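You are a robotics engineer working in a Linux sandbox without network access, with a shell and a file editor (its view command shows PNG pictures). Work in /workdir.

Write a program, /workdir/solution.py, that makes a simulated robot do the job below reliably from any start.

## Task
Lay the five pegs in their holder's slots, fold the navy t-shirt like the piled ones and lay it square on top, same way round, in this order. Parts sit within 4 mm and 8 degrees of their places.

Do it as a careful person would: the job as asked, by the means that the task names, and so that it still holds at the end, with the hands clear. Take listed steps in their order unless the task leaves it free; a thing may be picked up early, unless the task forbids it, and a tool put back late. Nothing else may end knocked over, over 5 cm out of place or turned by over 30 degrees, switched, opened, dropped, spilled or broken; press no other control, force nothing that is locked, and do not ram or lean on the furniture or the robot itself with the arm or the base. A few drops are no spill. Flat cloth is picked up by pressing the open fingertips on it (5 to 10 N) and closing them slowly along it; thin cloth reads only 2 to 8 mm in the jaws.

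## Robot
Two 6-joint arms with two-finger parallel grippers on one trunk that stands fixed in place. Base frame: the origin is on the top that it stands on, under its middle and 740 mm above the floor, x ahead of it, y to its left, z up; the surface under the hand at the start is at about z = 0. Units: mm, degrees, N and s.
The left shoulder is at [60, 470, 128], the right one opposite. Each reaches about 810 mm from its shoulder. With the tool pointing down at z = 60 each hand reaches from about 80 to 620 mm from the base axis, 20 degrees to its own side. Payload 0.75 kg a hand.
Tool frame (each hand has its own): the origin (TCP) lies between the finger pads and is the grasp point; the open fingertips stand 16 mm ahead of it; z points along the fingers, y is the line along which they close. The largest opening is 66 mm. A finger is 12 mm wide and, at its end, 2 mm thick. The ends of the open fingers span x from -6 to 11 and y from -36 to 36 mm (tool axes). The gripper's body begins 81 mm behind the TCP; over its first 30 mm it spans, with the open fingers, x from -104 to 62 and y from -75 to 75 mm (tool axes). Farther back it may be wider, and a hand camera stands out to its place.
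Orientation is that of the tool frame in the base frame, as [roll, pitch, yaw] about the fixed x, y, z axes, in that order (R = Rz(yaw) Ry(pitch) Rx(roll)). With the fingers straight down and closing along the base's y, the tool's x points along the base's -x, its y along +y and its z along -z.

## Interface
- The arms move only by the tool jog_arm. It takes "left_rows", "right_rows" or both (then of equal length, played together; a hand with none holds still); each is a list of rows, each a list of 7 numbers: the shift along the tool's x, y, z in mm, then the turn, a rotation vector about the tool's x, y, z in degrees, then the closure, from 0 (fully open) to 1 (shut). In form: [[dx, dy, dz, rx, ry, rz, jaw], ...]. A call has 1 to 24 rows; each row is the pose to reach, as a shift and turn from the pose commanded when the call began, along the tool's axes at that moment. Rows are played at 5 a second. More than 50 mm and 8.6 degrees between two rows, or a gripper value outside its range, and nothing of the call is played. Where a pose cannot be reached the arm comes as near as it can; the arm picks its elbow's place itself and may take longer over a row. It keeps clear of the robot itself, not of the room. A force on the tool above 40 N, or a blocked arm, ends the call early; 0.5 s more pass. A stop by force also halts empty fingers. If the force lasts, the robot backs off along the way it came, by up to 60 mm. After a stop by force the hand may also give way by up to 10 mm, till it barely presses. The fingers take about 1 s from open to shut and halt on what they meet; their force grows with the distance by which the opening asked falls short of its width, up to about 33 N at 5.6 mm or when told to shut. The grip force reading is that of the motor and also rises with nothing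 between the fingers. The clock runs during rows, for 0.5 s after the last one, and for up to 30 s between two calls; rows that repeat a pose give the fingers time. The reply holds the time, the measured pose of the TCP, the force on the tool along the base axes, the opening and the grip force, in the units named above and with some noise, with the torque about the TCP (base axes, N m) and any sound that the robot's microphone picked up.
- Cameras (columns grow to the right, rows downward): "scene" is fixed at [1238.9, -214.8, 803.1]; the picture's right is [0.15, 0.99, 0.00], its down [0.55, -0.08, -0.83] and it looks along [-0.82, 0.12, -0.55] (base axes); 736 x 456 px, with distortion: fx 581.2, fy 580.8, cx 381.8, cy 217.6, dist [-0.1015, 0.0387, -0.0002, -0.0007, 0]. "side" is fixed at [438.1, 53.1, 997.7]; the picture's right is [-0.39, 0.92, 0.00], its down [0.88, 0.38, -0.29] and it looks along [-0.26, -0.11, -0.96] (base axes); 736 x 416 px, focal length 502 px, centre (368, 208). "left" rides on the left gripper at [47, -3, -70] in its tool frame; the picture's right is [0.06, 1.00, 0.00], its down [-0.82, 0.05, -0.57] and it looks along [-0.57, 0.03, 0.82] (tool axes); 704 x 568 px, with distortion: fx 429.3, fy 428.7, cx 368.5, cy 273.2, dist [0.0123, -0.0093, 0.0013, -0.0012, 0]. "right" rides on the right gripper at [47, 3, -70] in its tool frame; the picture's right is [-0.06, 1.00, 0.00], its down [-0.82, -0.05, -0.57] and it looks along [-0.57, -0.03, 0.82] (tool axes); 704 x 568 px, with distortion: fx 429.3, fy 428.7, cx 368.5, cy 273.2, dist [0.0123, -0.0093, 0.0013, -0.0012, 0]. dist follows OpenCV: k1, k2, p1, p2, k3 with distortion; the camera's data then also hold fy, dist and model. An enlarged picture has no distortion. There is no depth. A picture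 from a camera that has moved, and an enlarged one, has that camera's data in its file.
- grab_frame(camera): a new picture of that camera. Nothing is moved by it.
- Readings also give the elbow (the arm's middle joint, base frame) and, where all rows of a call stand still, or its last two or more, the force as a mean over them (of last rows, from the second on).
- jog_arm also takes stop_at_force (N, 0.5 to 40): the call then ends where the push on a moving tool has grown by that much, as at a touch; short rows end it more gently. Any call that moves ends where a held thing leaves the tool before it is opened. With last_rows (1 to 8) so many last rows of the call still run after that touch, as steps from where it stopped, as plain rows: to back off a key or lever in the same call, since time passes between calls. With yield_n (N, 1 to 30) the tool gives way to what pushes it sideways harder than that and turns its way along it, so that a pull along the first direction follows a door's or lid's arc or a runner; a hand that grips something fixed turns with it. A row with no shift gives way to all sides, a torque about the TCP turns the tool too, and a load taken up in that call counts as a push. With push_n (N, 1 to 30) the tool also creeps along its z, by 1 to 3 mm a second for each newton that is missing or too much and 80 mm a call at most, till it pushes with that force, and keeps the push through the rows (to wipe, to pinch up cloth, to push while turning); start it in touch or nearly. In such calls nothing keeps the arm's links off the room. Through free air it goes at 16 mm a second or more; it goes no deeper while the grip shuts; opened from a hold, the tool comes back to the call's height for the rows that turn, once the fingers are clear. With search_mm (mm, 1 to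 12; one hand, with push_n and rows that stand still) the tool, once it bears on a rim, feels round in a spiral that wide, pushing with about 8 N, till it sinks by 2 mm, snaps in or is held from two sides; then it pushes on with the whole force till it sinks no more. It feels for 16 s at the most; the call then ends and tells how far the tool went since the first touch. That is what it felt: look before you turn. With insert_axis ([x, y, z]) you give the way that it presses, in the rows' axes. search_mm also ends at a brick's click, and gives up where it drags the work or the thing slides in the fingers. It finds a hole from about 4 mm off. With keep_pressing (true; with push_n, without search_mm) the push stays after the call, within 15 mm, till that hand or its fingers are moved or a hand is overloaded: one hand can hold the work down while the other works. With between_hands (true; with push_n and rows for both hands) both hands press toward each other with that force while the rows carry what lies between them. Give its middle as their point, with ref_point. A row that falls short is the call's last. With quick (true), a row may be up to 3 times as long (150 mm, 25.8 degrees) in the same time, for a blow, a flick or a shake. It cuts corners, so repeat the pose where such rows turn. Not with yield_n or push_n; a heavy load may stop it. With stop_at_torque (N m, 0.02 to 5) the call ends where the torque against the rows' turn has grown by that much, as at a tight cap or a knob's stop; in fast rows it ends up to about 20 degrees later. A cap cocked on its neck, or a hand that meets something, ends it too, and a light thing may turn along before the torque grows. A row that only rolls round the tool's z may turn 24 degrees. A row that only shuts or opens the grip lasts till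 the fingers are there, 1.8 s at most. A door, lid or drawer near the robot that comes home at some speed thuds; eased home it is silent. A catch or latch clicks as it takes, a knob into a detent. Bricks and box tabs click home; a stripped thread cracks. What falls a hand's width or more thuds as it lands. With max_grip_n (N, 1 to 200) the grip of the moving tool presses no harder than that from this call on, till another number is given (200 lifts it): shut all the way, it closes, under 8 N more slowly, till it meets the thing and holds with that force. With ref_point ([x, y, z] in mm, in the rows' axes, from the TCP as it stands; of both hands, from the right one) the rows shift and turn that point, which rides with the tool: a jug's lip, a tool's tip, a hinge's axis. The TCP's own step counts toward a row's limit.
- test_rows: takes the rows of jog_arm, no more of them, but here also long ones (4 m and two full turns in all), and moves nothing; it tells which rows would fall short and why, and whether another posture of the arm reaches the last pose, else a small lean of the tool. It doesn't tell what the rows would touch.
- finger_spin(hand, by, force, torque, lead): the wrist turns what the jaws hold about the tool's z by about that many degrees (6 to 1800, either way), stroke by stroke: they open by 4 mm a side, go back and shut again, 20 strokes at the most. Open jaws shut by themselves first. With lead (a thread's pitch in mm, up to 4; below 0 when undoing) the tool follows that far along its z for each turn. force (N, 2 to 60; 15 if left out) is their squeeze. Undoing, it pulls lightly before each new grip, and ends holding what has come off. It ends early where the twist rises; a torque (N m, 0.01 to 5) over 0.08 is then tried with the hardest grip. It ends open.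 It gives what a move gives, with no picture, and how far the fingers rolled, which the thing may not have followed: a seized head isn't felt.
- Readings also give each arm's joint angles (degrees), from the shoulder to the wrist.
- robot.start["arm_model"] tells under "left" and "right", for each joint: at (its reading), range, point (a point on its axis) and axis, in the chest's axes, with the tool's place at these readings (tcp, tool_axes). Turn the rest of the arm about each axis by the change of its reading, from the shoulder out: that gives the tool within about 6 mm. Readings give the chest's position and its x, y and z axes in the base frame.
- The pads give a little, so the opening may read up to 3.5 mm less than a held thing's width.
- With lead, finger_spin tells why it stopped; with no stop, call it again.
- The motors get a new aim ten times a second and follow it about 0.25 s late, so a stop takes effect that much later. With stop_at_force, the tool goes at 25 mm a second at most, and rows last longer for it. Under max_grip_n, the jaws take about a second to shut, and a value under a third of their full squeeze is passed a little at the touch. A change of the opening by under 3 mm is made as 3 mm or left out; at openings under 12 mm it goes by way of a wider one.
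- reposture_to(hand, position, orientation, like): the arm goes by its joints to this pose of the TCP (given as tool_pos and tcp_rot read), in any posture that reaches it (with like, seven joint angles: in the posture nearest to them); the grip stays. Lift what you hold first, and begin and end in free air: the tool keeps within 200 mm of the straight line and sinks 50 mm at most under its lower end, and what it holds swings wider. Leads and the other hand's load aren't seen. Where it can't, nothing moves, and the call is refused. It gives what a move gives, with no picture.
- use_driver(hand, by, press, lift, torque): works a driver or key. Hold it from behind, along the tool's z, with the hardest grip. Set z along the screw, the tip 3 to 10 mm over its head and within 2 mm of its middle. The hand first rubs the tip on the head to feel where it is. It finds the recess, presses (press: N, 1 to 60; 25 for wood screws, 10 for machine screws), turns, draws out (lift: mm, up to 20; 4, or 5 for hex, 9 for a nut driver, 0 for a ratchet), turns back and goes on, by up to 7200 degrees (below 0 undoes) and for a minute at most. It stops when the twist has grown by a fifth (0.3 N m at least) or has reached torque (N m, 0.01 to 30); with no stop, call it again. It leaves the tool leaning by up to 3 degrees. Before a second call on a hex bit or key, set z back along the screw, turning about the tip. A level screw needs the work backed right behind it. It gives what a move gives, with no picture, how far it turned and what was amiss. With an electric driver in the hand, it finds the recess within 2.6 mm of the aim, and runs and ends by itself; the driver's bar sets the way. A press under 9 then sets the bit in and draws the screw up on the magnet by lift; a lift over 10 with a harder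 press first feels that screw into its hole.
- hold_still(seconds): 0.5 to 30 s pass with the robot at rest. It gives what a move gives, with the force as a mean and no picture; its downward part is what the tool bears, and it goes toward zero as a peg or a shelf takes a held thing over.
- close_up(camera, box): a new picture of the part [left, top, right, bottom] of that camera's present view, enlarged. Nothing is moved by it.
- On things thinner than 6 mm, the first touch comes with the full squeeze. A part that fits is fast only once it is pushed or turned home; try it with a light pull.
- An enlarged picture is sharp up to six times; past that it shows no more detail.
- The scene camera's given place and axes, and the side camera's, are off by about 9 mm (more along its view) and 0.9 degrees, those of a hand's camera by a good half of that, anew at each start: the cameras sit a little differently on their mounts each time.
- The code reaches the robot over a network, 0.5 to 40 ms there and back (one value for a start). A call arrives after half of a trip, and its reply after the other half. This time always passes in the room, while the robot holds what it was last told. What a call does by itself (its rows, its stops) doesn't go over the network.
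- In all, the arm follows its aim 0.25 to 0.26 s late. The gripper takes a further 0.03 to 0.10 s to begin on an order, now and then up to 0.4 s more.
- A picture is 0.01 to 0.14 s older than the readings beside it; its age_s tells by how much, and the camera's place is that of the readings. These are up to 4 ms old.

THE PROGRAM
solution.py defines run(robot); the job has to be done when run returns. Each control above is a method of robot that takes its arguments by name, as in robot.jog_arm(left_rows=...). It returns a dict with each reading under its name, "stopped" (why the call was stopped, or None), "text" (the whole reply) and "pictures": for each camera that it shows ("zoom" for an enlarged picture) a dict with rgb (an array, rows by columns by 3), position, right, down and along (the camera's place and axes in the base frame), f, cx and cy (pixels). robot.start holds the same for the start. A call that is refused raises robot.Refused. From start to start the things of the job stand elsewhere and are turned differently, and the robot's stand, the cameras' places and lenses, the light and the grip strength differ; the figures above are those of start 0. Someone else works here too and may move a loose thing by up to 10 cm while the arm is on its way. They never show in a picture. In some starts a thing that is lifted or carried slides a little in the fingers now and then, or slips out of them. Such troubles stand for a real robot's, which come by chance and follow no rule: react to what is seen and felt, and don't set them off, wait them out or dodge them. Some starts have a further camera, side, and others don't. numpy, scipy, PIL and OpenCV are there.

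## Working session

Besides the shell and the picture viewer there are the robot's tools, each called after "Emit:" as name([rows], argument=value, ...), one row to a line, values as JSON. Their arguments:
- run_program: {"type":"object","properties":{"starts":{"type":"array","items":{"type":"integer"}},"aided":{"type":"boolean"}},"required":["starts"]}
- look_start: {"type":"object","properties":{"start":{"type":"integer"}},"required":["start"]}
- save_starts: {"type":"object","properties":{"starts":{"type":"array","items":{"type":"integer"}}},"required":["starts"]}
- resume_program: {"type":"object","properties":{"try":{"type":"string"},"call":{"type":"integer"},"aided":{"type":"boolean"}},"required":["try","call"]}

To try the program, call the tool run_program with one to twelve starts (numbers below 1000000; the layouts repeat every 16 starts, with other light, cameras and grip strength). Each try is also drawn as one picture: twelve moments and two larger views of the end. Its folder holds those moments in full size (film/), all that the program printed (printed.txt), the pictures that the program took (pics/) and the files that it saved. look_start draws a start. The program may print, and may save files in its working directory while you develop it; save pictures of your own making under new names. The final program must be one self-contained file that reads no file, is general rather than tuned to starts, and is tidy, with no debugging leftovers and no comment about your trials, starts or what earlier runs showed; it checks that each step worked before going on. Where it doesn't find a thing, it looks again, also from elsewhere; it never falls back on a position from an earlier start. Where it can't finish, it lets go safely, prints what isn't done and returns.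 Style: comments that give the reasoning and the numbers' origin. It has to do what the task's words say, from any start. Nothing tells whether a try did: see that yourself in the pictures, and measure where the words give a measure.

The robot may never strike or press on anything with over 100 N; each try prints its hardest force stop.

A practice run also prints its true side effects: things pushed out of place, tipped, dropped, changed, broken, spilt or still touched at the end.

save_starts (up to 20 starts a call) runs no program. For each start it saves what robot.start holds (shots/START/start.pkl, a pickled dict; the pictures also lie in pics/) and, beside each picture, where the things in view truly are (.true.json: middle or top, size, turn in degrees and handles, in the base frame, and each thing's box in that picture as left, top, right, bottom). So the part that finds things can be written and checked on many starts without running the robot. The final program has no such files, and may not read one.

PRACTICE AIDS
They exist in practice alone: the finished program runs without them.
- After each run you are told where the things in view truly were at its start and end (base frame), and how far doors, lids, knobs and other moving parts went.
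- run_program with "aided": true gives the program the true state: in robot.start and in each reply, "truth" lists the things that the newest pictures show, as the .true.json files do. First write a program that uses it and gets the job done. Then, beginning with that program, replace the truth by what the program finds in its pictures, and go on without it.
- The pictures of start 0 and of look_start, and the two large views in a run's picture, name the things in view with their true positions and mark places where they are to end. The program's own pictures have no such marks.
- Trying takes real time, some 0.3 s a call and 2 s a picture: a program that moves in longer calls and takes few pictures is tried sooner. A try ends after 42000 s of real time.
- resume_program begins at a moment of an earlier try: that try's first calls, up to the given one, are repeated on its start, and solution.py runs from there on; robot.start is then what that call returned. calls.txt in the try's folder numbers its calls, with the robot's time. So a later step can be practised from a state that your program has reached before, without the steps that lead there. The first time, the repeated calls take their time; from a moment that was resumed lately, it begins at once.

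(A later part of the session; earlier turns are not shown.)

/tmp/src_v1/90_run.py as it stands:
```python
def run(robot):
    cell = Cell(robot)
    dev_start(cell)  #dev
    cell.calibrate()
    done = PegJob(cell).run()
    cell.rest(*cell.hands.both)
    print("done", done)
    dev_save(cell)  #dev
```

View /workdir/v/m.png

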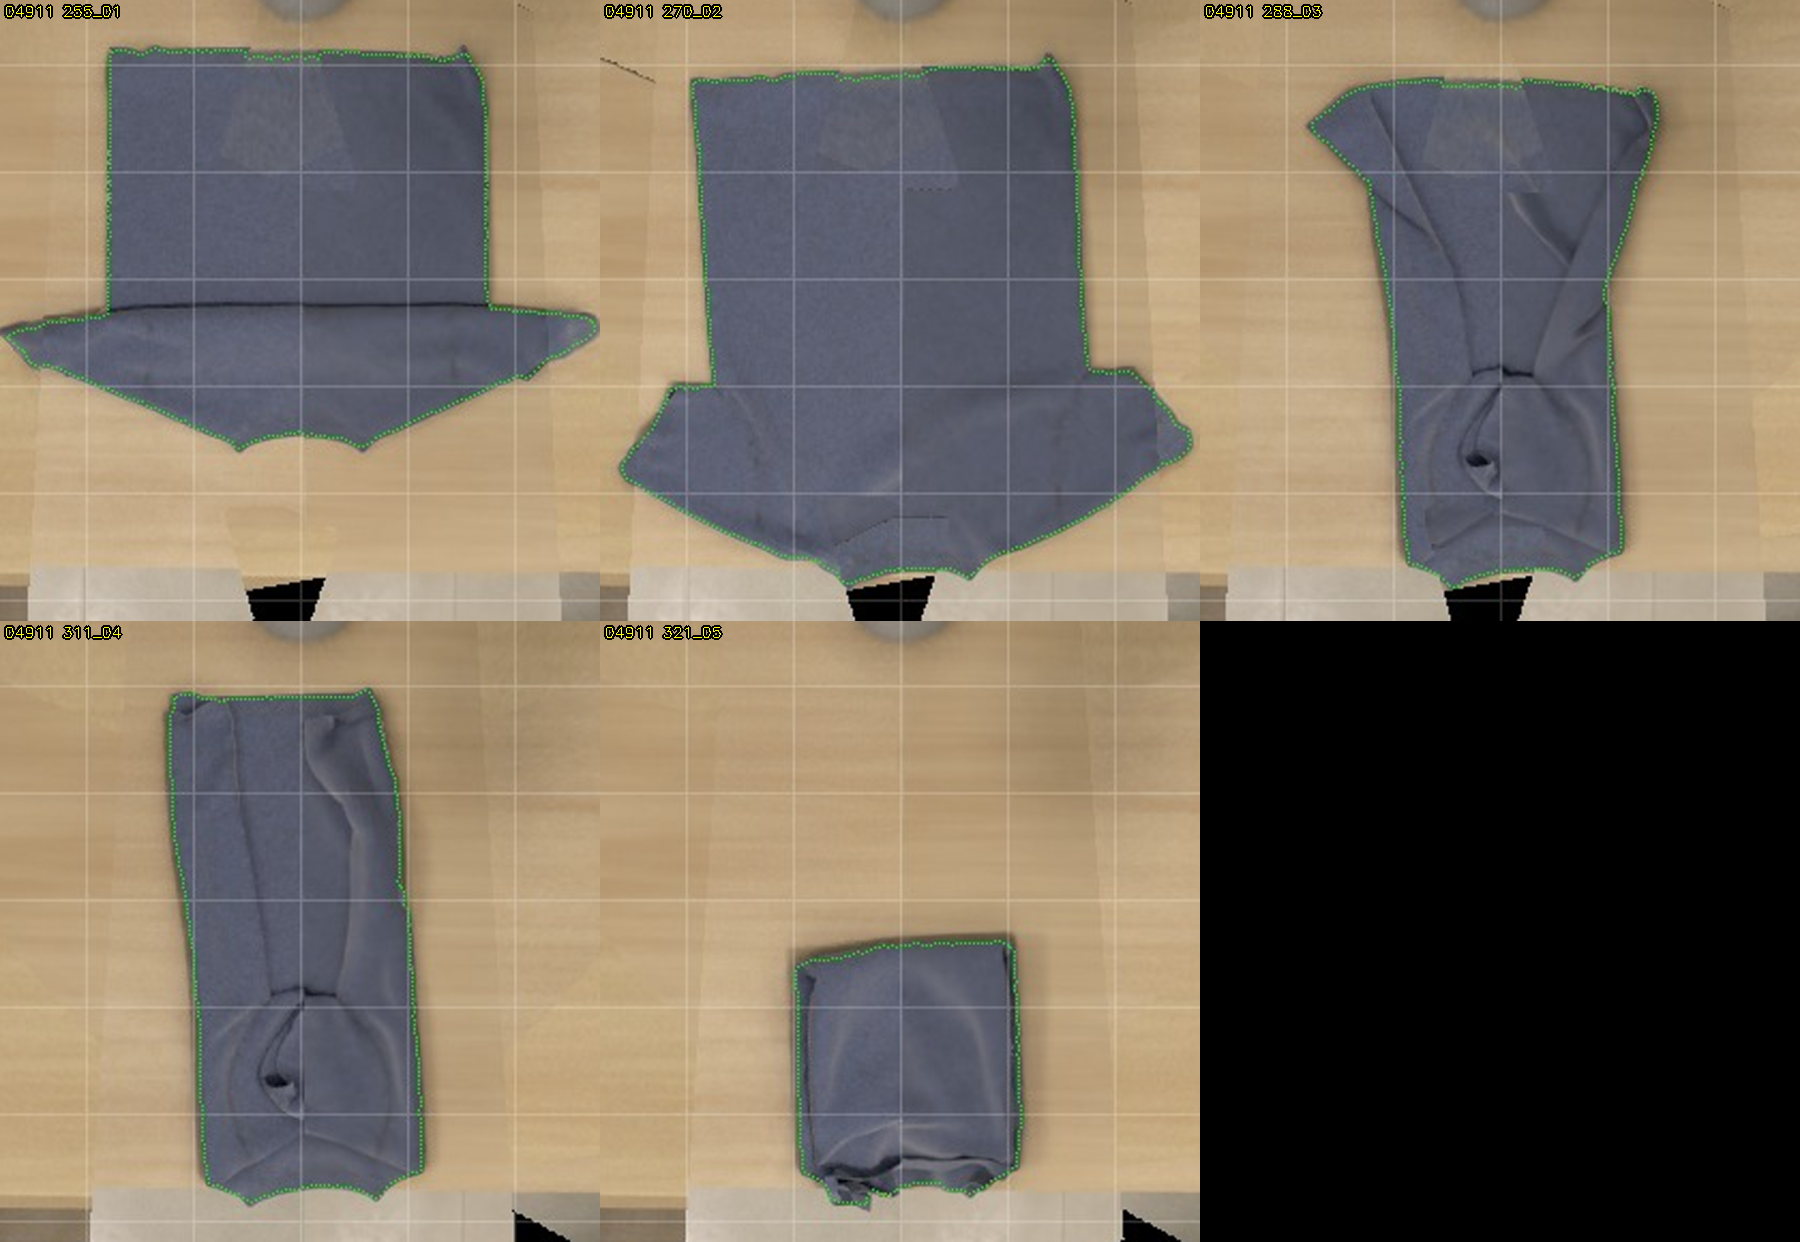

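```bash
cd /workdir && wc -l src/*.py && cat src/80_shirt.py
```

```text
    89 src/10_geometry.py
   297 src/20_arm.py
   373 src/30_sight.py
   241 src/40_calibration.py
   364 src/50_pegs.py
   130 src/60_cloth_sight.py
   202 src/70_slide.py
   428 src/80_shirt.py
    22 src/90_run.py
    99 src/dev.py
  2245 total
# --------------------------------------------------------------------- shirt

def cloth_grip(arm, place, yaw, opening, lean=24, z=0.0):
    """The step for a pinch. Leaning fingers raise a thicker ridge than upright ones."""
    for angle in sorted(range(-20, 52, 2), key=lambda angle: abs(angle - lean)):
        if all(arm.reaches(tool_pose(at_height(place, z + above), yaw, angle * toward(yaw)))
               for above in (-8, 40)):
            return step(at_height(place, z), yaw, angle * toward(yaw), opening)
    raise Setback(f"the {arm.name} hand cannot reach the shirt")


def arch(start, end, height, z_end, legs=6):
    """Steps along a half ellipse between two places, which turns a flap of cloth over."""
    turns = np.linspace(0, np.pi, legs + 1)[1:]
    return [step(at_height(start[:2] + (end[:2] - start[:2]) * (1 - np.cos(turn)) / 2,
                           max(height * np.sin(turn), z_end))) for turn in turns]


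class ClothHands:
    """Pinching, carrying and letting go of cloth."""

    def __init__(self, cell):
        self.cell, self.hands, self.eyes = cell, cell.hands, cell.eyes

    def look_from(self, steps, z=4.0):
        """A chart from these hands' cameras; the scene camera fills in what they miss."""
        self.hands.move({arm: [self.cell.rise_step(arm, 90), pose_step, step(rows=2)]
                         for arm, pose_step in steps.items()}, stride=46)
        return Chart([self.eyes.look(name) for name in [arm.name for arm in steps] + ["scene"]], z)

    def survey_step(self, arm, lean=0):
        return step((335, arm.side * 225, 360), -90 * arm.side, (0, -arm.side * lean), FULL_OPENING)

    def survey(self, z=4.0, lean=0):
        """The middle of the table, each side edge of the shirt from the hand that faces it.

        Upright the hands see out to the sleeves; leaning they see all of the midline.
        """
        return self.look_from({arm: self.survey_step(arm, lean) for arm in self.hands.both}, z)

    def pinch(self, grips, least=1.5):
        """Press the open fingertips on the cloth and close them; True once all hold some.

        One layer reads 2 mm in the jaws, and less than that slips out.
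        """
        high = 60
        for _ in range(3):
            def above(height):
                return {arm: dict(grip, tip=grip["tip"] + (0, 0, height))
                        for arm, grip in grips.items()}
            self.hands.move({arm: [self.cell.rise_step(arm, high), above(high)[arm], above(16)[arm]]
                             for arm in grips}, stride=46)
            self.hands.move({arm: [pose_step] for arm, pose_step in above(7).items()})
            # Closing by 10 mm a row is slow enough to gather the cloth.
            rows = np.ceil((max(grip["opening"] for grip in grips.values()) - 16) / 10.5)
            self.hands.press({arm: [step(rows=2), step(opening=16, rows=rows)] for arm in grips}, 7)
            self.hands.move({arm: [step(opening=0, rows=2)] for arm in grips})
            log("  pinch", [(arm.name, arm.width, arm.tip, arm.tip[:2] - grip["tip"][:2], round(norm(grip["lean"]))) for arm, grip in grips.items()])  #dev
            grips = {arm: dict(grip, opening=min(grip["opening"] + 6, 60))
                     for arm, grip in grips.items() if arm.width < least}
            if not grips:
                return True
            self.hands.move({arm: [step(arm.aim["tip"] + (0, 0, 6), opening=grip["opening"], rows=3)]
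                             for arm, grip in grips.items()})
            high = 30
        return False

    def take_corners(self, corners):
        """Pinch corners, given for each hand as (rough place, its heading, the hand's yaw).

        Returns how far from its corner each hand holds the cloth.
        """
        bites = {}
        for _ in range(5):
            chart = self.look_from({arm: self.over_corner(arm, place, yaw)
                                    for arm, (place, _, yaw) in corners.items()})
            grips = {}
            for arm, (place, way, yaw) in corners.items():
                found = utmost(chart.cloth(), way)
                log("  corner", arm.name, place, found, truth_shirt())  #dev
                if norm(found - place) < 60:  # or else it is looked at again from nearer
                    grips[arm] = cloth_grip(arm, *chart.grip_near(found, yaw, 46), 46)
                corners[arm] = (found, way, yaw)
            if len(grips) == len(corners):
                self.pinch(grips)
                bites.update({arm: norm(arm.tip[:2] - corners.pop(arm)[0])
                              for arm in grips if self.holds(arm)})
            if not corners:
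                return bites
        raise Setback("a corner of the shirt cannot be picked up")

    def over_corner(self, arm, place, yaw):
        target = place + 25 * toward(yaw)
        for distance in (170, 230, 300):
            pose_step = vantage(arm, target, distance, wrap(yaw - arm.bearing(target)))
            if pose_step:
                return pose_step
        return step(at_height(place, 170), yaw, (0, 0), FULL_OPENING)

    def holds(self, arm):
        return arm.aim["opening"] < 1 and arm.width > 0.6

    def carry(self, paths, stride=40.0, **options):
        """Move with the cloth, and make sure that it comes along."""
        if not (self.hands.move(paths, stride, **options) and all(map(self.holds, paths))):
            raise Setback("the shirt slipped out of the fingers")

    def lay(self, paths, stride=40.0):
        """The same for a path that ends on the table, where a slip does no harm."""
        if not self.hands.move(paths, stride) and any(
                norm(arm.tip - path[-1]["tip"]) > 60 for arm, path in paths.items()):
            raise Setback("the shirt slipped out of the fingers")

    def release(self, *arms, sweep=(0, 0, 0)):
        """Open the fingers, brush the pinched ridge over by sweep, and rise."""
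        self.hands.move({arm: [step(opening=30 if any(sweep) else 44, rows=3),
                               step(arm.aim["tip"] + sweep, rows=3 if any(sweep) else 1),
                               step(arm.aim["tip"] + sweep + (0, 0, 70))] for arm in arms})

    def abreast(self, pose, span, *legs):
        """Paths for both hands, facing each other across a pose's x axis.

        Each leg is (x, z) in that pose, and how far the fingers lean toward each other.
        """
        return {arm: [step(carry(pose, (x, arm.side * span / 2, z)), yaw_of(pose) - 90 * arm.side,
                           -arm.side * lean * pose[:2, 1]) for x, z, lean in legs]
                for arm in self.hands.both}


class ShirtJob:
    """Spreads the shirt face down midway between the arms, folds it and stacks it.

    Cloth keeps its shape only between two hands, and the pile lies where only the left
    one reaches. So the pile is slid nearer for the stacking, and slid back afterwards.
    """

    HEM_X = 95.0  # the hem then clears the pole's foot, and the collar is still on the table
    HALF_WIDTH, LENGTH = 104.0, 238.0  # of a piled shirt
    CLEAR = 297.0  # a sleeve reaches 260 mm from the middle

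    def __init__(self, cell, holder_pose):
        self.cell, self.hands, self.cloth = cell, cell.hands, ClothHands(cell)
        self.left, self.right = cell.left, cell.right
        self.chart = self.cloth.survey()
        table = self.chart.table()
        self.front = Chart.PLACES[table][:, 0].max()
        log("table", self.front, Chart.PLACES[table][:, 1].min())  #dev
        self.pile = Pile(cell, table)
        self.holder = None if holder_pose is None else Holder(cell, table, holder_pose)
        self.frame = None  # of the spread shirt, as for SHIRT_OUTLINE

    def run(self):
        """True once a look shows the folded shirt square on the pile."""
        for way in (-90, -90, -135, -45, -90):
            try:
                self.make_room()
                dev_stage(self, "room")  #dev
                self.spread(way)
                dev_stage(self, "spread")  #dev
                self.fold_sides()
                dev_stage(self, "sides")  #dev
                self.fold_in_half()
                dev_stage(self, "half")  #dev
                self.fetch_pile()
                dev_stage(self, "fetch")  #dev
                self.stack()
                dev_stage(self, "stack")  #dev
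                return True
            except Setback as setback:
                print("Shirt:", setback)
                self.put_down()
                if dev_stage(self, "bad"): return False  #dev
                self.chart = self.cloth.survey()
        return False

    def put_down(self):
        """Lay down what is still held, well away from the table's edge and from the pile."""
        holding = [arm for arm in self.hands.both if self.cloth.holds(arm)]
        for arm in self.hands.both:
            if arm not in holding:
                self.cloth.release(arm)
                self.cell.rest(arm)
        if holding:
            spots = {arm: (340, 110 * arm.side * (len(holding) - 1)) for arm in holding}
            self.hands.move({arm: [self.cell.rise_step(arm, 200), step(at_height(spot, 280)),
                                   step(at_height(spot, 70))] for arm, spot in spots.items()})
            self.cloth.release(*holding)

    def make_room(self):
        if self.holder:
            self.cell.rest(self.left)
            self.holder.slide(lambda corners: corners.imag.max(-1) + self.CLEAR, self.chart.shirt)
        self.pile.locate()
        self.cell.rest(self.left)

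    # ---- spreading

    def spread(self, way):
        """Lay the shirt flat, beginning with the corner that lies farthest along a heading."""
        bites = self.cloth.take_corners({self.right: (utmost(self.chart.cloth(), way), way, way + 180)})
        self.trail()
        bites.update(self.cloth.take_corners({self.left: (np.array([330.0, 30]), 90, -90)}))
        self.lay_out(self.find_sleeves(bites))

    def find_sleeves(self, bites, done=()):
        """Regrip until the shirt hangs by both sleeves. Returns the span of the hands.

        Held by a sleeve and the opposite hem corner and laid toward the robot, the shirt
        shows its other sleeve, always with the same face up. Each hand takes its sleeve in
        that way; then neither sleeve is twisted, and the collar hangs on the far side.
        """
        for _ in range(7):
            span = np.clip(528 - sum(bites.values()), 430, 485)  # 528 from cuff to cuff
            log("  span", span, bites.values())  #dev
            free = self.hang_between(span)
            if free:
                self.lay(span + 25, (480, 400), (480, 380, 4), (170, 50))  # the diagonal is longer
                corner, done = (np.array([460.0, 120 * free.side]), 35, -115), {*done, free}
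            else:
                free = next((arm for arm in self.hands.both if arm not in done), None)
                if not free:
                    return span
                self.lay(span, (190, 385), (240, 340), (470, 150), (480, 50))
                corner = (np.array([210.0, 165 * free.side]), 135, -90)
            self.cloth.release(free)
            place, way, yaw = corner
            bites.update(self.cloth.take_corners({free: (place, way * free.side, yaw * free.side)}))
        raise Setback("the shirt's sleeves are not to be found")

    def trail(self):
        """Hang the shirt from the right hand and trail it down; its lowest corner ends up left."""
        # It hangs some 520 mm long. A slanting descent keeps its end from curling under.
        self.cloth.carry({self.right: [
            self.cell.rise_step(self.right, 120), step((330, 60, 350), 60, (0, 0)),
            step((330, 120, 600)), step(rows=5), step((330, 120, 535)),
            step((330, -290, 330), lean=(0, 50))]}, stride=46)

        def in_the_way(corners):
            return self.CLEAR - corners.imag.min(-1)
        if in_the_way(self.pile.corners(*Slider.numbers(self.pile.pose))) > 12:
            self.pile.slide(in_the_way, Chart([self.cell.eyes.look("scene")]).shirt)

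    def lay(self, span, *legs, stride=43, **options):
        """Carry the shirt between the hands along legs of x, z and, for a pause, rows."""
        paths = self.cloth.abreast(np.eye(4), span, *[(x, z, 30) for x, z, *_ in legs])
        for path in paths.values():
            for pose_step, (_, _, *rows) in zip(path, legs):
                pose_step.update(step(rows=max(rows, default=1)))
        self.cloth.carry(paths, stride, **options)

    def hang_between(self, span):
        """Stretch the shirt between the hands. Returns the hand that has a hem corner, if any."""
        x, z = 250, 420  # the hem hangs 370 mm below the sleeves
        self.cloth.carry({arm: [step(arm.tip + (0, 0, 40))] for arm in self.hands.both})
        self.lay(span, (x + 40, z), (x, z), (x, z, 2))
        # From both sleeves it is 340 mm wide down to the hem, and seems less while it swings.
        # From a diagonal it tapers toward the free sleeve, on the side of the hem corner.
        for _ in range(3):
            self.lay(span, (x, z, 2))
            places = Chart([self.cell.eyes.look("scene")], 0, frame((x, 0, 0), (0, -90, 0))).cloth()
            width = np.mean([(places[:, 0] == height).sum() for height in (100, 120, 140)]) * Chart.CELL
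            log("HANG", round(width), utmost(places, 180), truth_shirt())  #dev
            if width > 290:
                return None
            if width < 170:
                break
        lowest = places[places[:, 0] < places[:, 0].min() + 30]
        return self.left if lowest[:, 1].mean() > 0 else self.right

    def lay_out(self, span):
        """Lay the shirt away from the robot, hem first, and draw it out by its shoulders.

        The collar hangs 130 mm below the hands. They stop where it touches, or it would be
        tucked under; that leaves a pleat across the chest.
        """
        self.lay(span, (72, 420), (72, 420, 3), (72, 372), (112, 330), (380, 135), (365, 25))
        self.cloth.release(*self.hands.both)
        self.chart, self.frame = self.cloth.survey(), np.eye(4)
        log("LAID", truth_shirt())  #dev
        hem = np.mean([self.border(np.array([250.0, y]), 180)[0] for y in (-100, 100)])
        edges = {arm: self.border(np.array([300.0, 85 * arm.side]), 0) for arm in self.hands.both}
        held = self.take({arm: edge + (-9, 6 * arm.side) for arm, edge in edges.items()},
                         (-90, 90), 36, lean=30)
        log("  hem", hem, edges.values(), held.values())  #dev
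        # There the edge lies 455 mm from the hem, and the fingers hold it a little short.
        self.cloth.lay({arm: arch(place, place + (hem + 458 - edges[arm][0], 3 * arm.side), 60, 14)
                        for arm, place in held.items()}, stride=28)
        self.cloth.release(*self.hands.both)
        self.frame = flat((hem + 473, 0), 0)
        self.check(SHIRT_OUTLINE, 0, "the shirt does not lie flat")

    def check(self, outline, lean, complaint):
        """Find the shirt's frame anew; nine tenths of its edge have to fit this outline."""
        self.chart = self.cloth.survey(6 if lean else 4, lean)
        edge = self.chart.edge(self.chart.shirt, self.chart.known)
        if len(edge) < 80:
            raise Setback("the shirt is not to be seen")
        self.frame, misses = fit_outline(edge, outline, [self.frame])
        log("CHECK", self.frame[:2, 3], round(yaw_of(self.frame), 1), np.percentile(misses, [50, 80, 90, 100]), truth_shirt())  #dev
        if np.percentile(misses, 90) > 20:
            raise Setback(complaint)

    # ---- folding; places are in the shirt's frame

    def border(self, place, way):
        """Where the cloth ends, going from a place along a heading."""
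        places = within(self.frame @ flat(place, way), self.chart.cloth())
        along = places[np.abs(places[:, 1]) < 4, 0]
        return place + along.max(initial=0) * toward(way)

    def neck(self):
        return within(self.frame, self.chart.cloth())[:, 0].max()

    def take(self, places, yaws, opening, lean=24, z=0.0, least=1.5):
        """Pinch at each hand's place. Returns the places at which they have the cloth."""
        grips = {arm: cloth_grip(arm, placed(self.frame, place), yaw_of(self.frame) + yaw,
                                 opening, lean, z) for (arm, place), yaw in zip(places.items(), yaws)}
        if not self.cloth.pinch(grips, least):
            raise Setback("the shirt's edge cannot be picked up")
        return {arm: within(self.frame, arm.tip) for arm in places}

    def turn_in(self, arm, edge, yaw, bite, x_end, height, z_end, sweep):
        """Turn a side edge over, so that the fold runs at a piled shirt's half width.

        One finger comes down 9 mm outside the edge and the other bite inside it.
        The leaning fingertips slide some 6 mm forward as they press.
        """
        side = arm.side
        self.take({arm: edge - (0, side * (bite - 9) / 2) - 6 * toward(yaw)}, [yaw], bite + 9,
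                  least=0.8)
        end = placed(self.frame, (x_end, side * (2 * self.HALF_WIDTH + bite) - edge[1]))
        self.cloth.lay({arm: arch(arm.tip, end, height, z_end)}, stride=28)
        self.cloth.release(arm, sweep=-side * sweep * self.frame[:3, 1])
        self.hands.go(arm, self.cloth.survey_step(arm), stride=46)

    def fold_sides(self):
        """The sleeves go first, since a hem corner that is turned in drags its sleeve along."""
        places = within(self.frame, self.chart.cloth())
        for arm, z_end, sweep in ((self.right, 14, 36), (self.left, 22, 30)):
            tip = utmost(places, 80 * arm.side) - (7, 0)
            log("  cuff", tip)  #dev
            self.turn_in(arm, tip, 0, 34, tip[0], 105, z_end, sweep)
        self.chart = self.cloth.survey()
        places = within(self.frame, self.chart.cloth())
        corners = {arm: utmost(places, 125 * arm.side) for arm in self.hands.both}
        hem = self.border(np.array([-400.0, 0]), 180)[0]
        middle = np.mean(list(corners.values()), axis=0) * (0, 1)
        log("  hem corners", corners.values(), hem, truth_shirt())  #dev
        self.frame = self.frame @ flat(middle, 0)
        for arm, corner in corners.items():
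            self.turn_in(arm, corner - middle + (10, 0), 180, 26, hem + 25, 65, 14, 36)
        strip = mirrored([(-12, 20), (0, 56), (-30, self.HALF_WIDTH), (-473, self.HALF_WIDTH)])
        self.check(strip, 11, "the shirt's sides are not folded straight")

    def end_grips(self, x, inset):
        """Places on both side edges, inset from the end that lies toward the robot from x."""
        ends = {arm: self.border(np.array([x, 70.0 * arm.side]), 180) for arm in self.hands.both}
        return {arm: self.border(end + (25, 0), 90 * arm.side) - (25 - inset, 6 * arm.side)
                for arm, end in ends.items()}

    def fold_in_half(self):
        """Lay the hem over onto the collar, taut between the hands."""
        fold = self.neck() - self.LENGTH - 8  # the bend takes up 8 mm
        held = self.take(self.end_grips(-400, 20), (-90, 90), 44, lean=32)
        log("  held", held.values(), fold)  #dev
        # The cloth is mirrored from the inner finger, which came down 22 mm farther in.
        self.cloth.lay({arm: arch(arm.tip, placed(self.frame, (2 * fold - x - 22, y + 7 * arm.side)),
                                  185, 26, 8) for arm, (x, y) in held.items()}, stride=35)
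        self.cloth.release(*self.hands.both, sweep=35 * self.frame[:3, 0])
        self.check(self.packet, 11, "the shirt is not folded square")

    @property
    def packet(self):
        return mirrored([(-8, 20), (0, 56), (-20, self.HALF_WIDTH), (-self.LENGTH, self.HALF_WIDTH)])

    # ---- stacking

    def out_of_reach(self, corners):
        """By how much a pile with these corners misses a place where both hands can work."""
        near, far = corners[..., 2], corners[..., 3]
        misses = (abs(far - number(self.right.shoulder)) - 735,  # the right arm's reach, leaning
                  175 - near.real,  # room for the right hand beside the pole
                  3 * (np.abs(np.angle(far - near, deg=True) + 8) - 15))
        return sum(np.maximum(miss, 0) for miss in misses)

    def fetch_pile(self):
        self.cell.rest(self.right)
        if self.pile.slide(self.out_of_reach, self.chart.shirt) > 40:
            raise Setback("the pile cannot be brought within reach of both hands")
        self.check(self.packet, 11, "the shirt is not folded square")

    def stack(self):
        """Lift the packet by its fold and lay it collar first on the pile, which turns it over."""
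        grips, neck = self.end_grips(-150, 14), self.neck()
        held = self.take(grips, (-90, 90), 52, lean=20, z=3, least=3)
        middle, span = np.mean(list(held.values()), axis=0), norm(self.left.tip - self.right.tip) + 6
        length = neck - np.mean([x for x, _ in grips.values()]) + 14
        log("  held", held.values(), length, span)  #dev
        # Going toward the collar as it rises peels the packet off the table.
        lift = self.cloth.abreast(self.frame @ flat(middle, 0), span, (25, 90, 20), (90, 200, 20),
                                  (110, 280, 20), (60, 320, 20))
        # The fold ends 38 mm beyond the fingers; the collar touches with the hands at this height.
        end, touch = length / 2 - 38, Pile.TOP + length - 35
        onto = self.pile.pose @ flat((0, middle[1]), 0)
        hang = self.cloth.abreast(onto, span, (-length / 2 - 18, touch + 65, 20))
        self.cloth.carry({arm: [*lift[arm], *hang[arm], step(rows=3)] for arm in held}, stride=35)
        dev_snap("scene")  #dev
        self.cloth.lay(self.cloth.abreast(onto, span, (-length / 2 - 16, touch + 27, 20),
                                          (-length / 2 + 24, touch, 20), (end - 62, 125, 20),
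                                          (end - 17, 75, 20), (end, 56, 20)), stride=28)
        self.cloth.release(*self.hands.both)
        self.pile.covered = True
        self.cell.rest(self.right)
        laid_on = self.pile.pose
        self.pile.locate()
        places = within(laid_on, Chart([self.pile.view], Pile.TOP + 12).cloth())
        log("STACK", places.min(0), places.max(0), truth_shirt(), truth_of(self.pile))  #dev

    def tidy(self):
        """Slide back what was slid aside. Returns the names of what is not back."""
        missing = []
        for slider in filter(None, (self.pile, self.holder)):
            self.cell.rest(self.hands.other(slider.arm))
            if not slider.slide_home():
                missing.append(slider.NAME)
        return missing
```

```bash
cd /workdir && cat src/90_run.py src/dev.py exp/r.py
```

```text
# ------------------------------------------------------------------- the job

def run(robot):
    cell = Cell(robot)
    dev_start(cell)  #dev
    undone = ["laying the pegs in their slots", "folding the shirt and laying it on the pile"]
    try:
        cell.calibrate()
        pegs = PegJob(cell)
        if pegs.run():
            undone.pop(0)
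            dev_save(cell, holder=pegs.holder)  #dev
            shirt = ShirtJob(cell, pegs.holder)
            if shirt.run():
                undone.pop(0)
            undone += [f"sliding the {name} back" for name in shirt.tidy()]
    except (Setback, robot.Refused) as trouble:
        print("Stopped:", trouble)
        cell.let_go()
    cell.rest(*cell.hands.both)
    print("Not done: " + "; ".join(undone) if undone else "All done.")
# ---- development only
import time, pickle, builtins
np.set_printoptions(precision=1, suppress=True, linewidth=220)
LOG=open('log.txt','w',buffering=1); T0=time.time(); DEV={}
def log(*a): LOG.write(' '.join(map(str,a))+'\n')
def print(*a): builtins.print(*a); log('PRINT',*a)
def log_move(arm,reply,n):
    extra=[l for l in reply['text'].split('\n') if not l.startswith(('clock','left_','right_','chest','left joints','right joints')) and 'stops so far' not in l]
    log(f"    t={reply['clock']} w={time.time()-T0:.0f} #{DEV.get('calls')} n={n} {arm.name[0]} tip={arm.tip} miss={arm.miss()} F={arm.force} w={arm.width}",*(['!!',reply['stopped'],extra] if reply['stopped'] or extra else []))
class Spy:
    def __init__(s,robot): s._r=robot
    def __getattr__(s,k):
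        v=getattr(s._r,k)
        if k in('start','Refused'): return v
        def call(**kw):
            r=v(**kw); DEV['calls']=DEV.get('calls',0)+1
            if r.get('truth'):
                for t in r['truth']:
                    if t['name']!='line peg': DEV[t['name']]=t
                DEV['truth']=r['truth']
            if k in('grab_frame','close_up'): log('    pic',DEV['calls'],kw['camera'])
            return r
        return call
def dev_start(cell):
    DEV["cell"]=cell
    cell.robot=cell.hands.robot=cell.eyes.robot=Spy(cell.robot); DEV['truth0']=DEV['truth']=cell.robot.start.get('truth') or []
    for t in DEV['truth']: DEV[t['name']]=t
def truth_near(pose):
    T=[t for t in DEV['truth'] if t['name']=='line peg']
    if T:
        t=min(T,key=lambda t:norm(pose[:2,3]-t['centre'][:2])); return 'err',pose[:2,3]-t['centre'][:2],round(wrap(yaw_of(pose)-t['yaw']),1)
def log_calibration(cell):
    for c in cell.eyes.cameras.values(): log('CAL',c.name,c.errors,c.wood.round(2).tolist(),c in cell.eyes.fingertips)
    for k,(kind,p) in enumerate(cell.eyes.landmarks):
        T=[t for t in DEV['truth0'] if t['name']==('line peg' if kind=='peg' else 'peg holder')]
        t=min(T,key=lambda t:norm(p[:2]-t['centre'][:2])) if T else None
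        log('CAL',kind,p,[sum(s[1]==k and s[0].camera is c for s in cell.eyes.sightings) for c in cell.eyes.cameras.values()],'err',t and p[:2]-t['centre'][:2])
def dev_save(cell,name='state',**more):
    pickle.dump(dict(arms={a.name:dict(errors=a.errors,trim=a.trim,friction=a.friction,command=a.command,aim=a.aim,mount=a.mount) for a in cell.hands.both},
        cams={n:dict(errors=c.errors,wood_samples=c.wood_samples,fingers=c.fingers) for n,c in cell.eyes.cameras.items()},more=more,calls=DEV.get('calls')),open(name+'.pkl','wb'))
    log('friction',(10*cell.right.friction),10*cell.right.trim); log('SAVED',name,'after call',DEV.get('calls'))

def truth_slots():
    H=DEV.get('peg holder')
    if not H: return ''
    h=flat(H['centre'],H['yaw'])
    return 'TRUE '+' '.join('%d,%d,z%d,t%d'%(*carry(inverse(h),t['centre']),t['tilt']) for t in DEV['truth'] if t['name']=='line peg' and np.all(np.abs(carry(inverse(h),t['centre'])[:2])<(55,95)))
def dev_load(cell,path):
    st=pickle.load(open(path,'rb'))
    for a in cell.hands.both:
        d=st['arms'][a.name]; a.errors[:]=d['errors']; a.trim=d['trim']; a.friction=d.get('friction',a.friction); a.command=d['command']; a.aim=d['aim']; a.mount=d['mount']
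    for n,c in cell.eyes.cameras.items():
        d=st['cams'][n]; c.errors[:]=d['errors']; c.wood_samples=d['wood_samples']; c.fingers=d['fingers']
    DEV['calls']=st['calls']
    return st['more']
def chart_picture(chart,views,z,box=None):
    pts=at_height(Chart.PLACES,z) if np.ndim(z)==0 else z; best=np.zeros(pts.shape[:2]); im=np.zeros(pts.shape,'f4')
    for v in views:
        r=pts-v.pose[:3,3]; m=r[...,2]**2/np.linalg.norm(r,axis=-1)**3*(v.sample(v.clear,pts)>.99); im[m>best]=v.sample(v.rgb[...,::-1],pts)[m>best]; best=np.maximum(best,m)
    im=(255*(im.clip(0,255)/255)**.6).astype('u1'); o=im.copy(); o[35::50]=255; o[:,20::50]=255; im=cv2.addWeighted(im,.8,o,.2,0)
    for p in chart.edge(chart.shirt,chart.known): im[int((p[0]-30)/2),int((p[1]+640)/2)]=(0,255,0)
    return im
def log_chart(chart,views,z):
    DEV['charts']=DEV.get('charts',0)+1
    cv2.imwrite(f"chart_{DEV.get('calls',0):03d}_{DEV['charts']:02d}.jpg",chart_picture(chart,views,z),[1,92])
def truth_of(slider):
    T=sorted([t for t in DEV['truth'] if t['name']==('piled t-shirt' if slider.NAME=='pile' else 'peg holder')],key=lambda t:-t['centre'][2])
    return 'TRUE '+' '.join('(%d,%d,%d)'%(*t['centre'][:2],t['yaw']-90*(slider.NAME=='pile')) for t in T) if T else ''
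def truth_shirt():
    t=DEV.get('navy t-shirt')
    return f"TRUE {np.array(t['own_corners']).astype(int).tolist()} {[int(v) for v in t['neck']]} {t['lies_open']} top {t['top_z']}" if t and 'own_corners' in t else ''
def dev_snap(*names):
    for n in names:
        try: DEV['cell'].robot.grab_frame(camera=n)
        except DEV['cell'].robot.Refused: pass
class Fake:
    def __init__(s,robot):
        s._r=robot; st=dict(robot.start)
        if len(st.get('pictures') or {})<3: st['pictures']=pickle.load(open('/workdir/shots/0/start.pkl','rb'))['pictures']
        s.start=st
    def __getattr__(s,k): return getattr(s._r,k)
def job_save(job,name):
    sl=lambda s:s and {k:v for k,v in s.__dict__.items() if k in('pose','home','room','covered')}
    dev_save(job.cell,name,job={k:v for k,v in job.__dict__.items() if k not in('cell','hands','cloth','left','right','pile','holder','chart')},pile=sl(job.pile),slider=sl(job.holder),chart={k:v for k,v in job.chart.__dict__.items()})
def job_load(robot,state):
    cell=Cell(Fake(robot)); dev_start(cell); m=dev_load(cell,f'/workdir/runs/{state}.pkl')
    if 'job' not in m: return ShirtJob(cell,m.get('holder'))
    job=ShirtJob.__new__(ShirtJob); job.__dict__.update(m['job'],cell=cell,hands=cell.hands,cloth=ClothHands(cell),left=cell.left,right=cell.right)
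    job.chart=Chart.__new__(Chart); job.chart.__dict__.update(m['chart']); T=(Chart.PLACES[...,0]<job.front)&(Chart.PLACES[...,1]>-525)
    job.pile=Pile(cell,T); job.pile.__dict__.update(m['pile']); job.holder=Holder(cell,T,None); job.holder.__dict__.update(m['slider'])
    return job
def dev_stage(job,name):
    DEV['bad']=DEV.get('bad',0)+(name=='bad'); log('==== DONE',name,'t',job.hands.clock,'w',round(time.time()-T0))
    job_save(job,name+(str(DEV['bad']) if DEV['bad'] else ''))
    return DEV['bad']>=DEV.get('max_bad',1)
def dev_adopt(job,calls,paths,opening=0):
    DEV['calls']=calls
    for arm,path in paths.items():
        arm.aim=dict(arm.aim,**path[-1],opening=np.array(float(opening))); arm.command=arm.commands_for([arm.aim])[0]
def run(robot):
    job=job_load(robot,'045_start11/square'); c=job.cloth; H=job.hands; L,R=H.both; E=np.eye(4)
    try:
        job.lay_out(480); job_save(job,'spread')
        job.fold_sides(); job_save(job,'sides')
        job.fold_in_half(); job_save(job,'half')
    except Setback as e: print(e); job_save(job,'bad')
```

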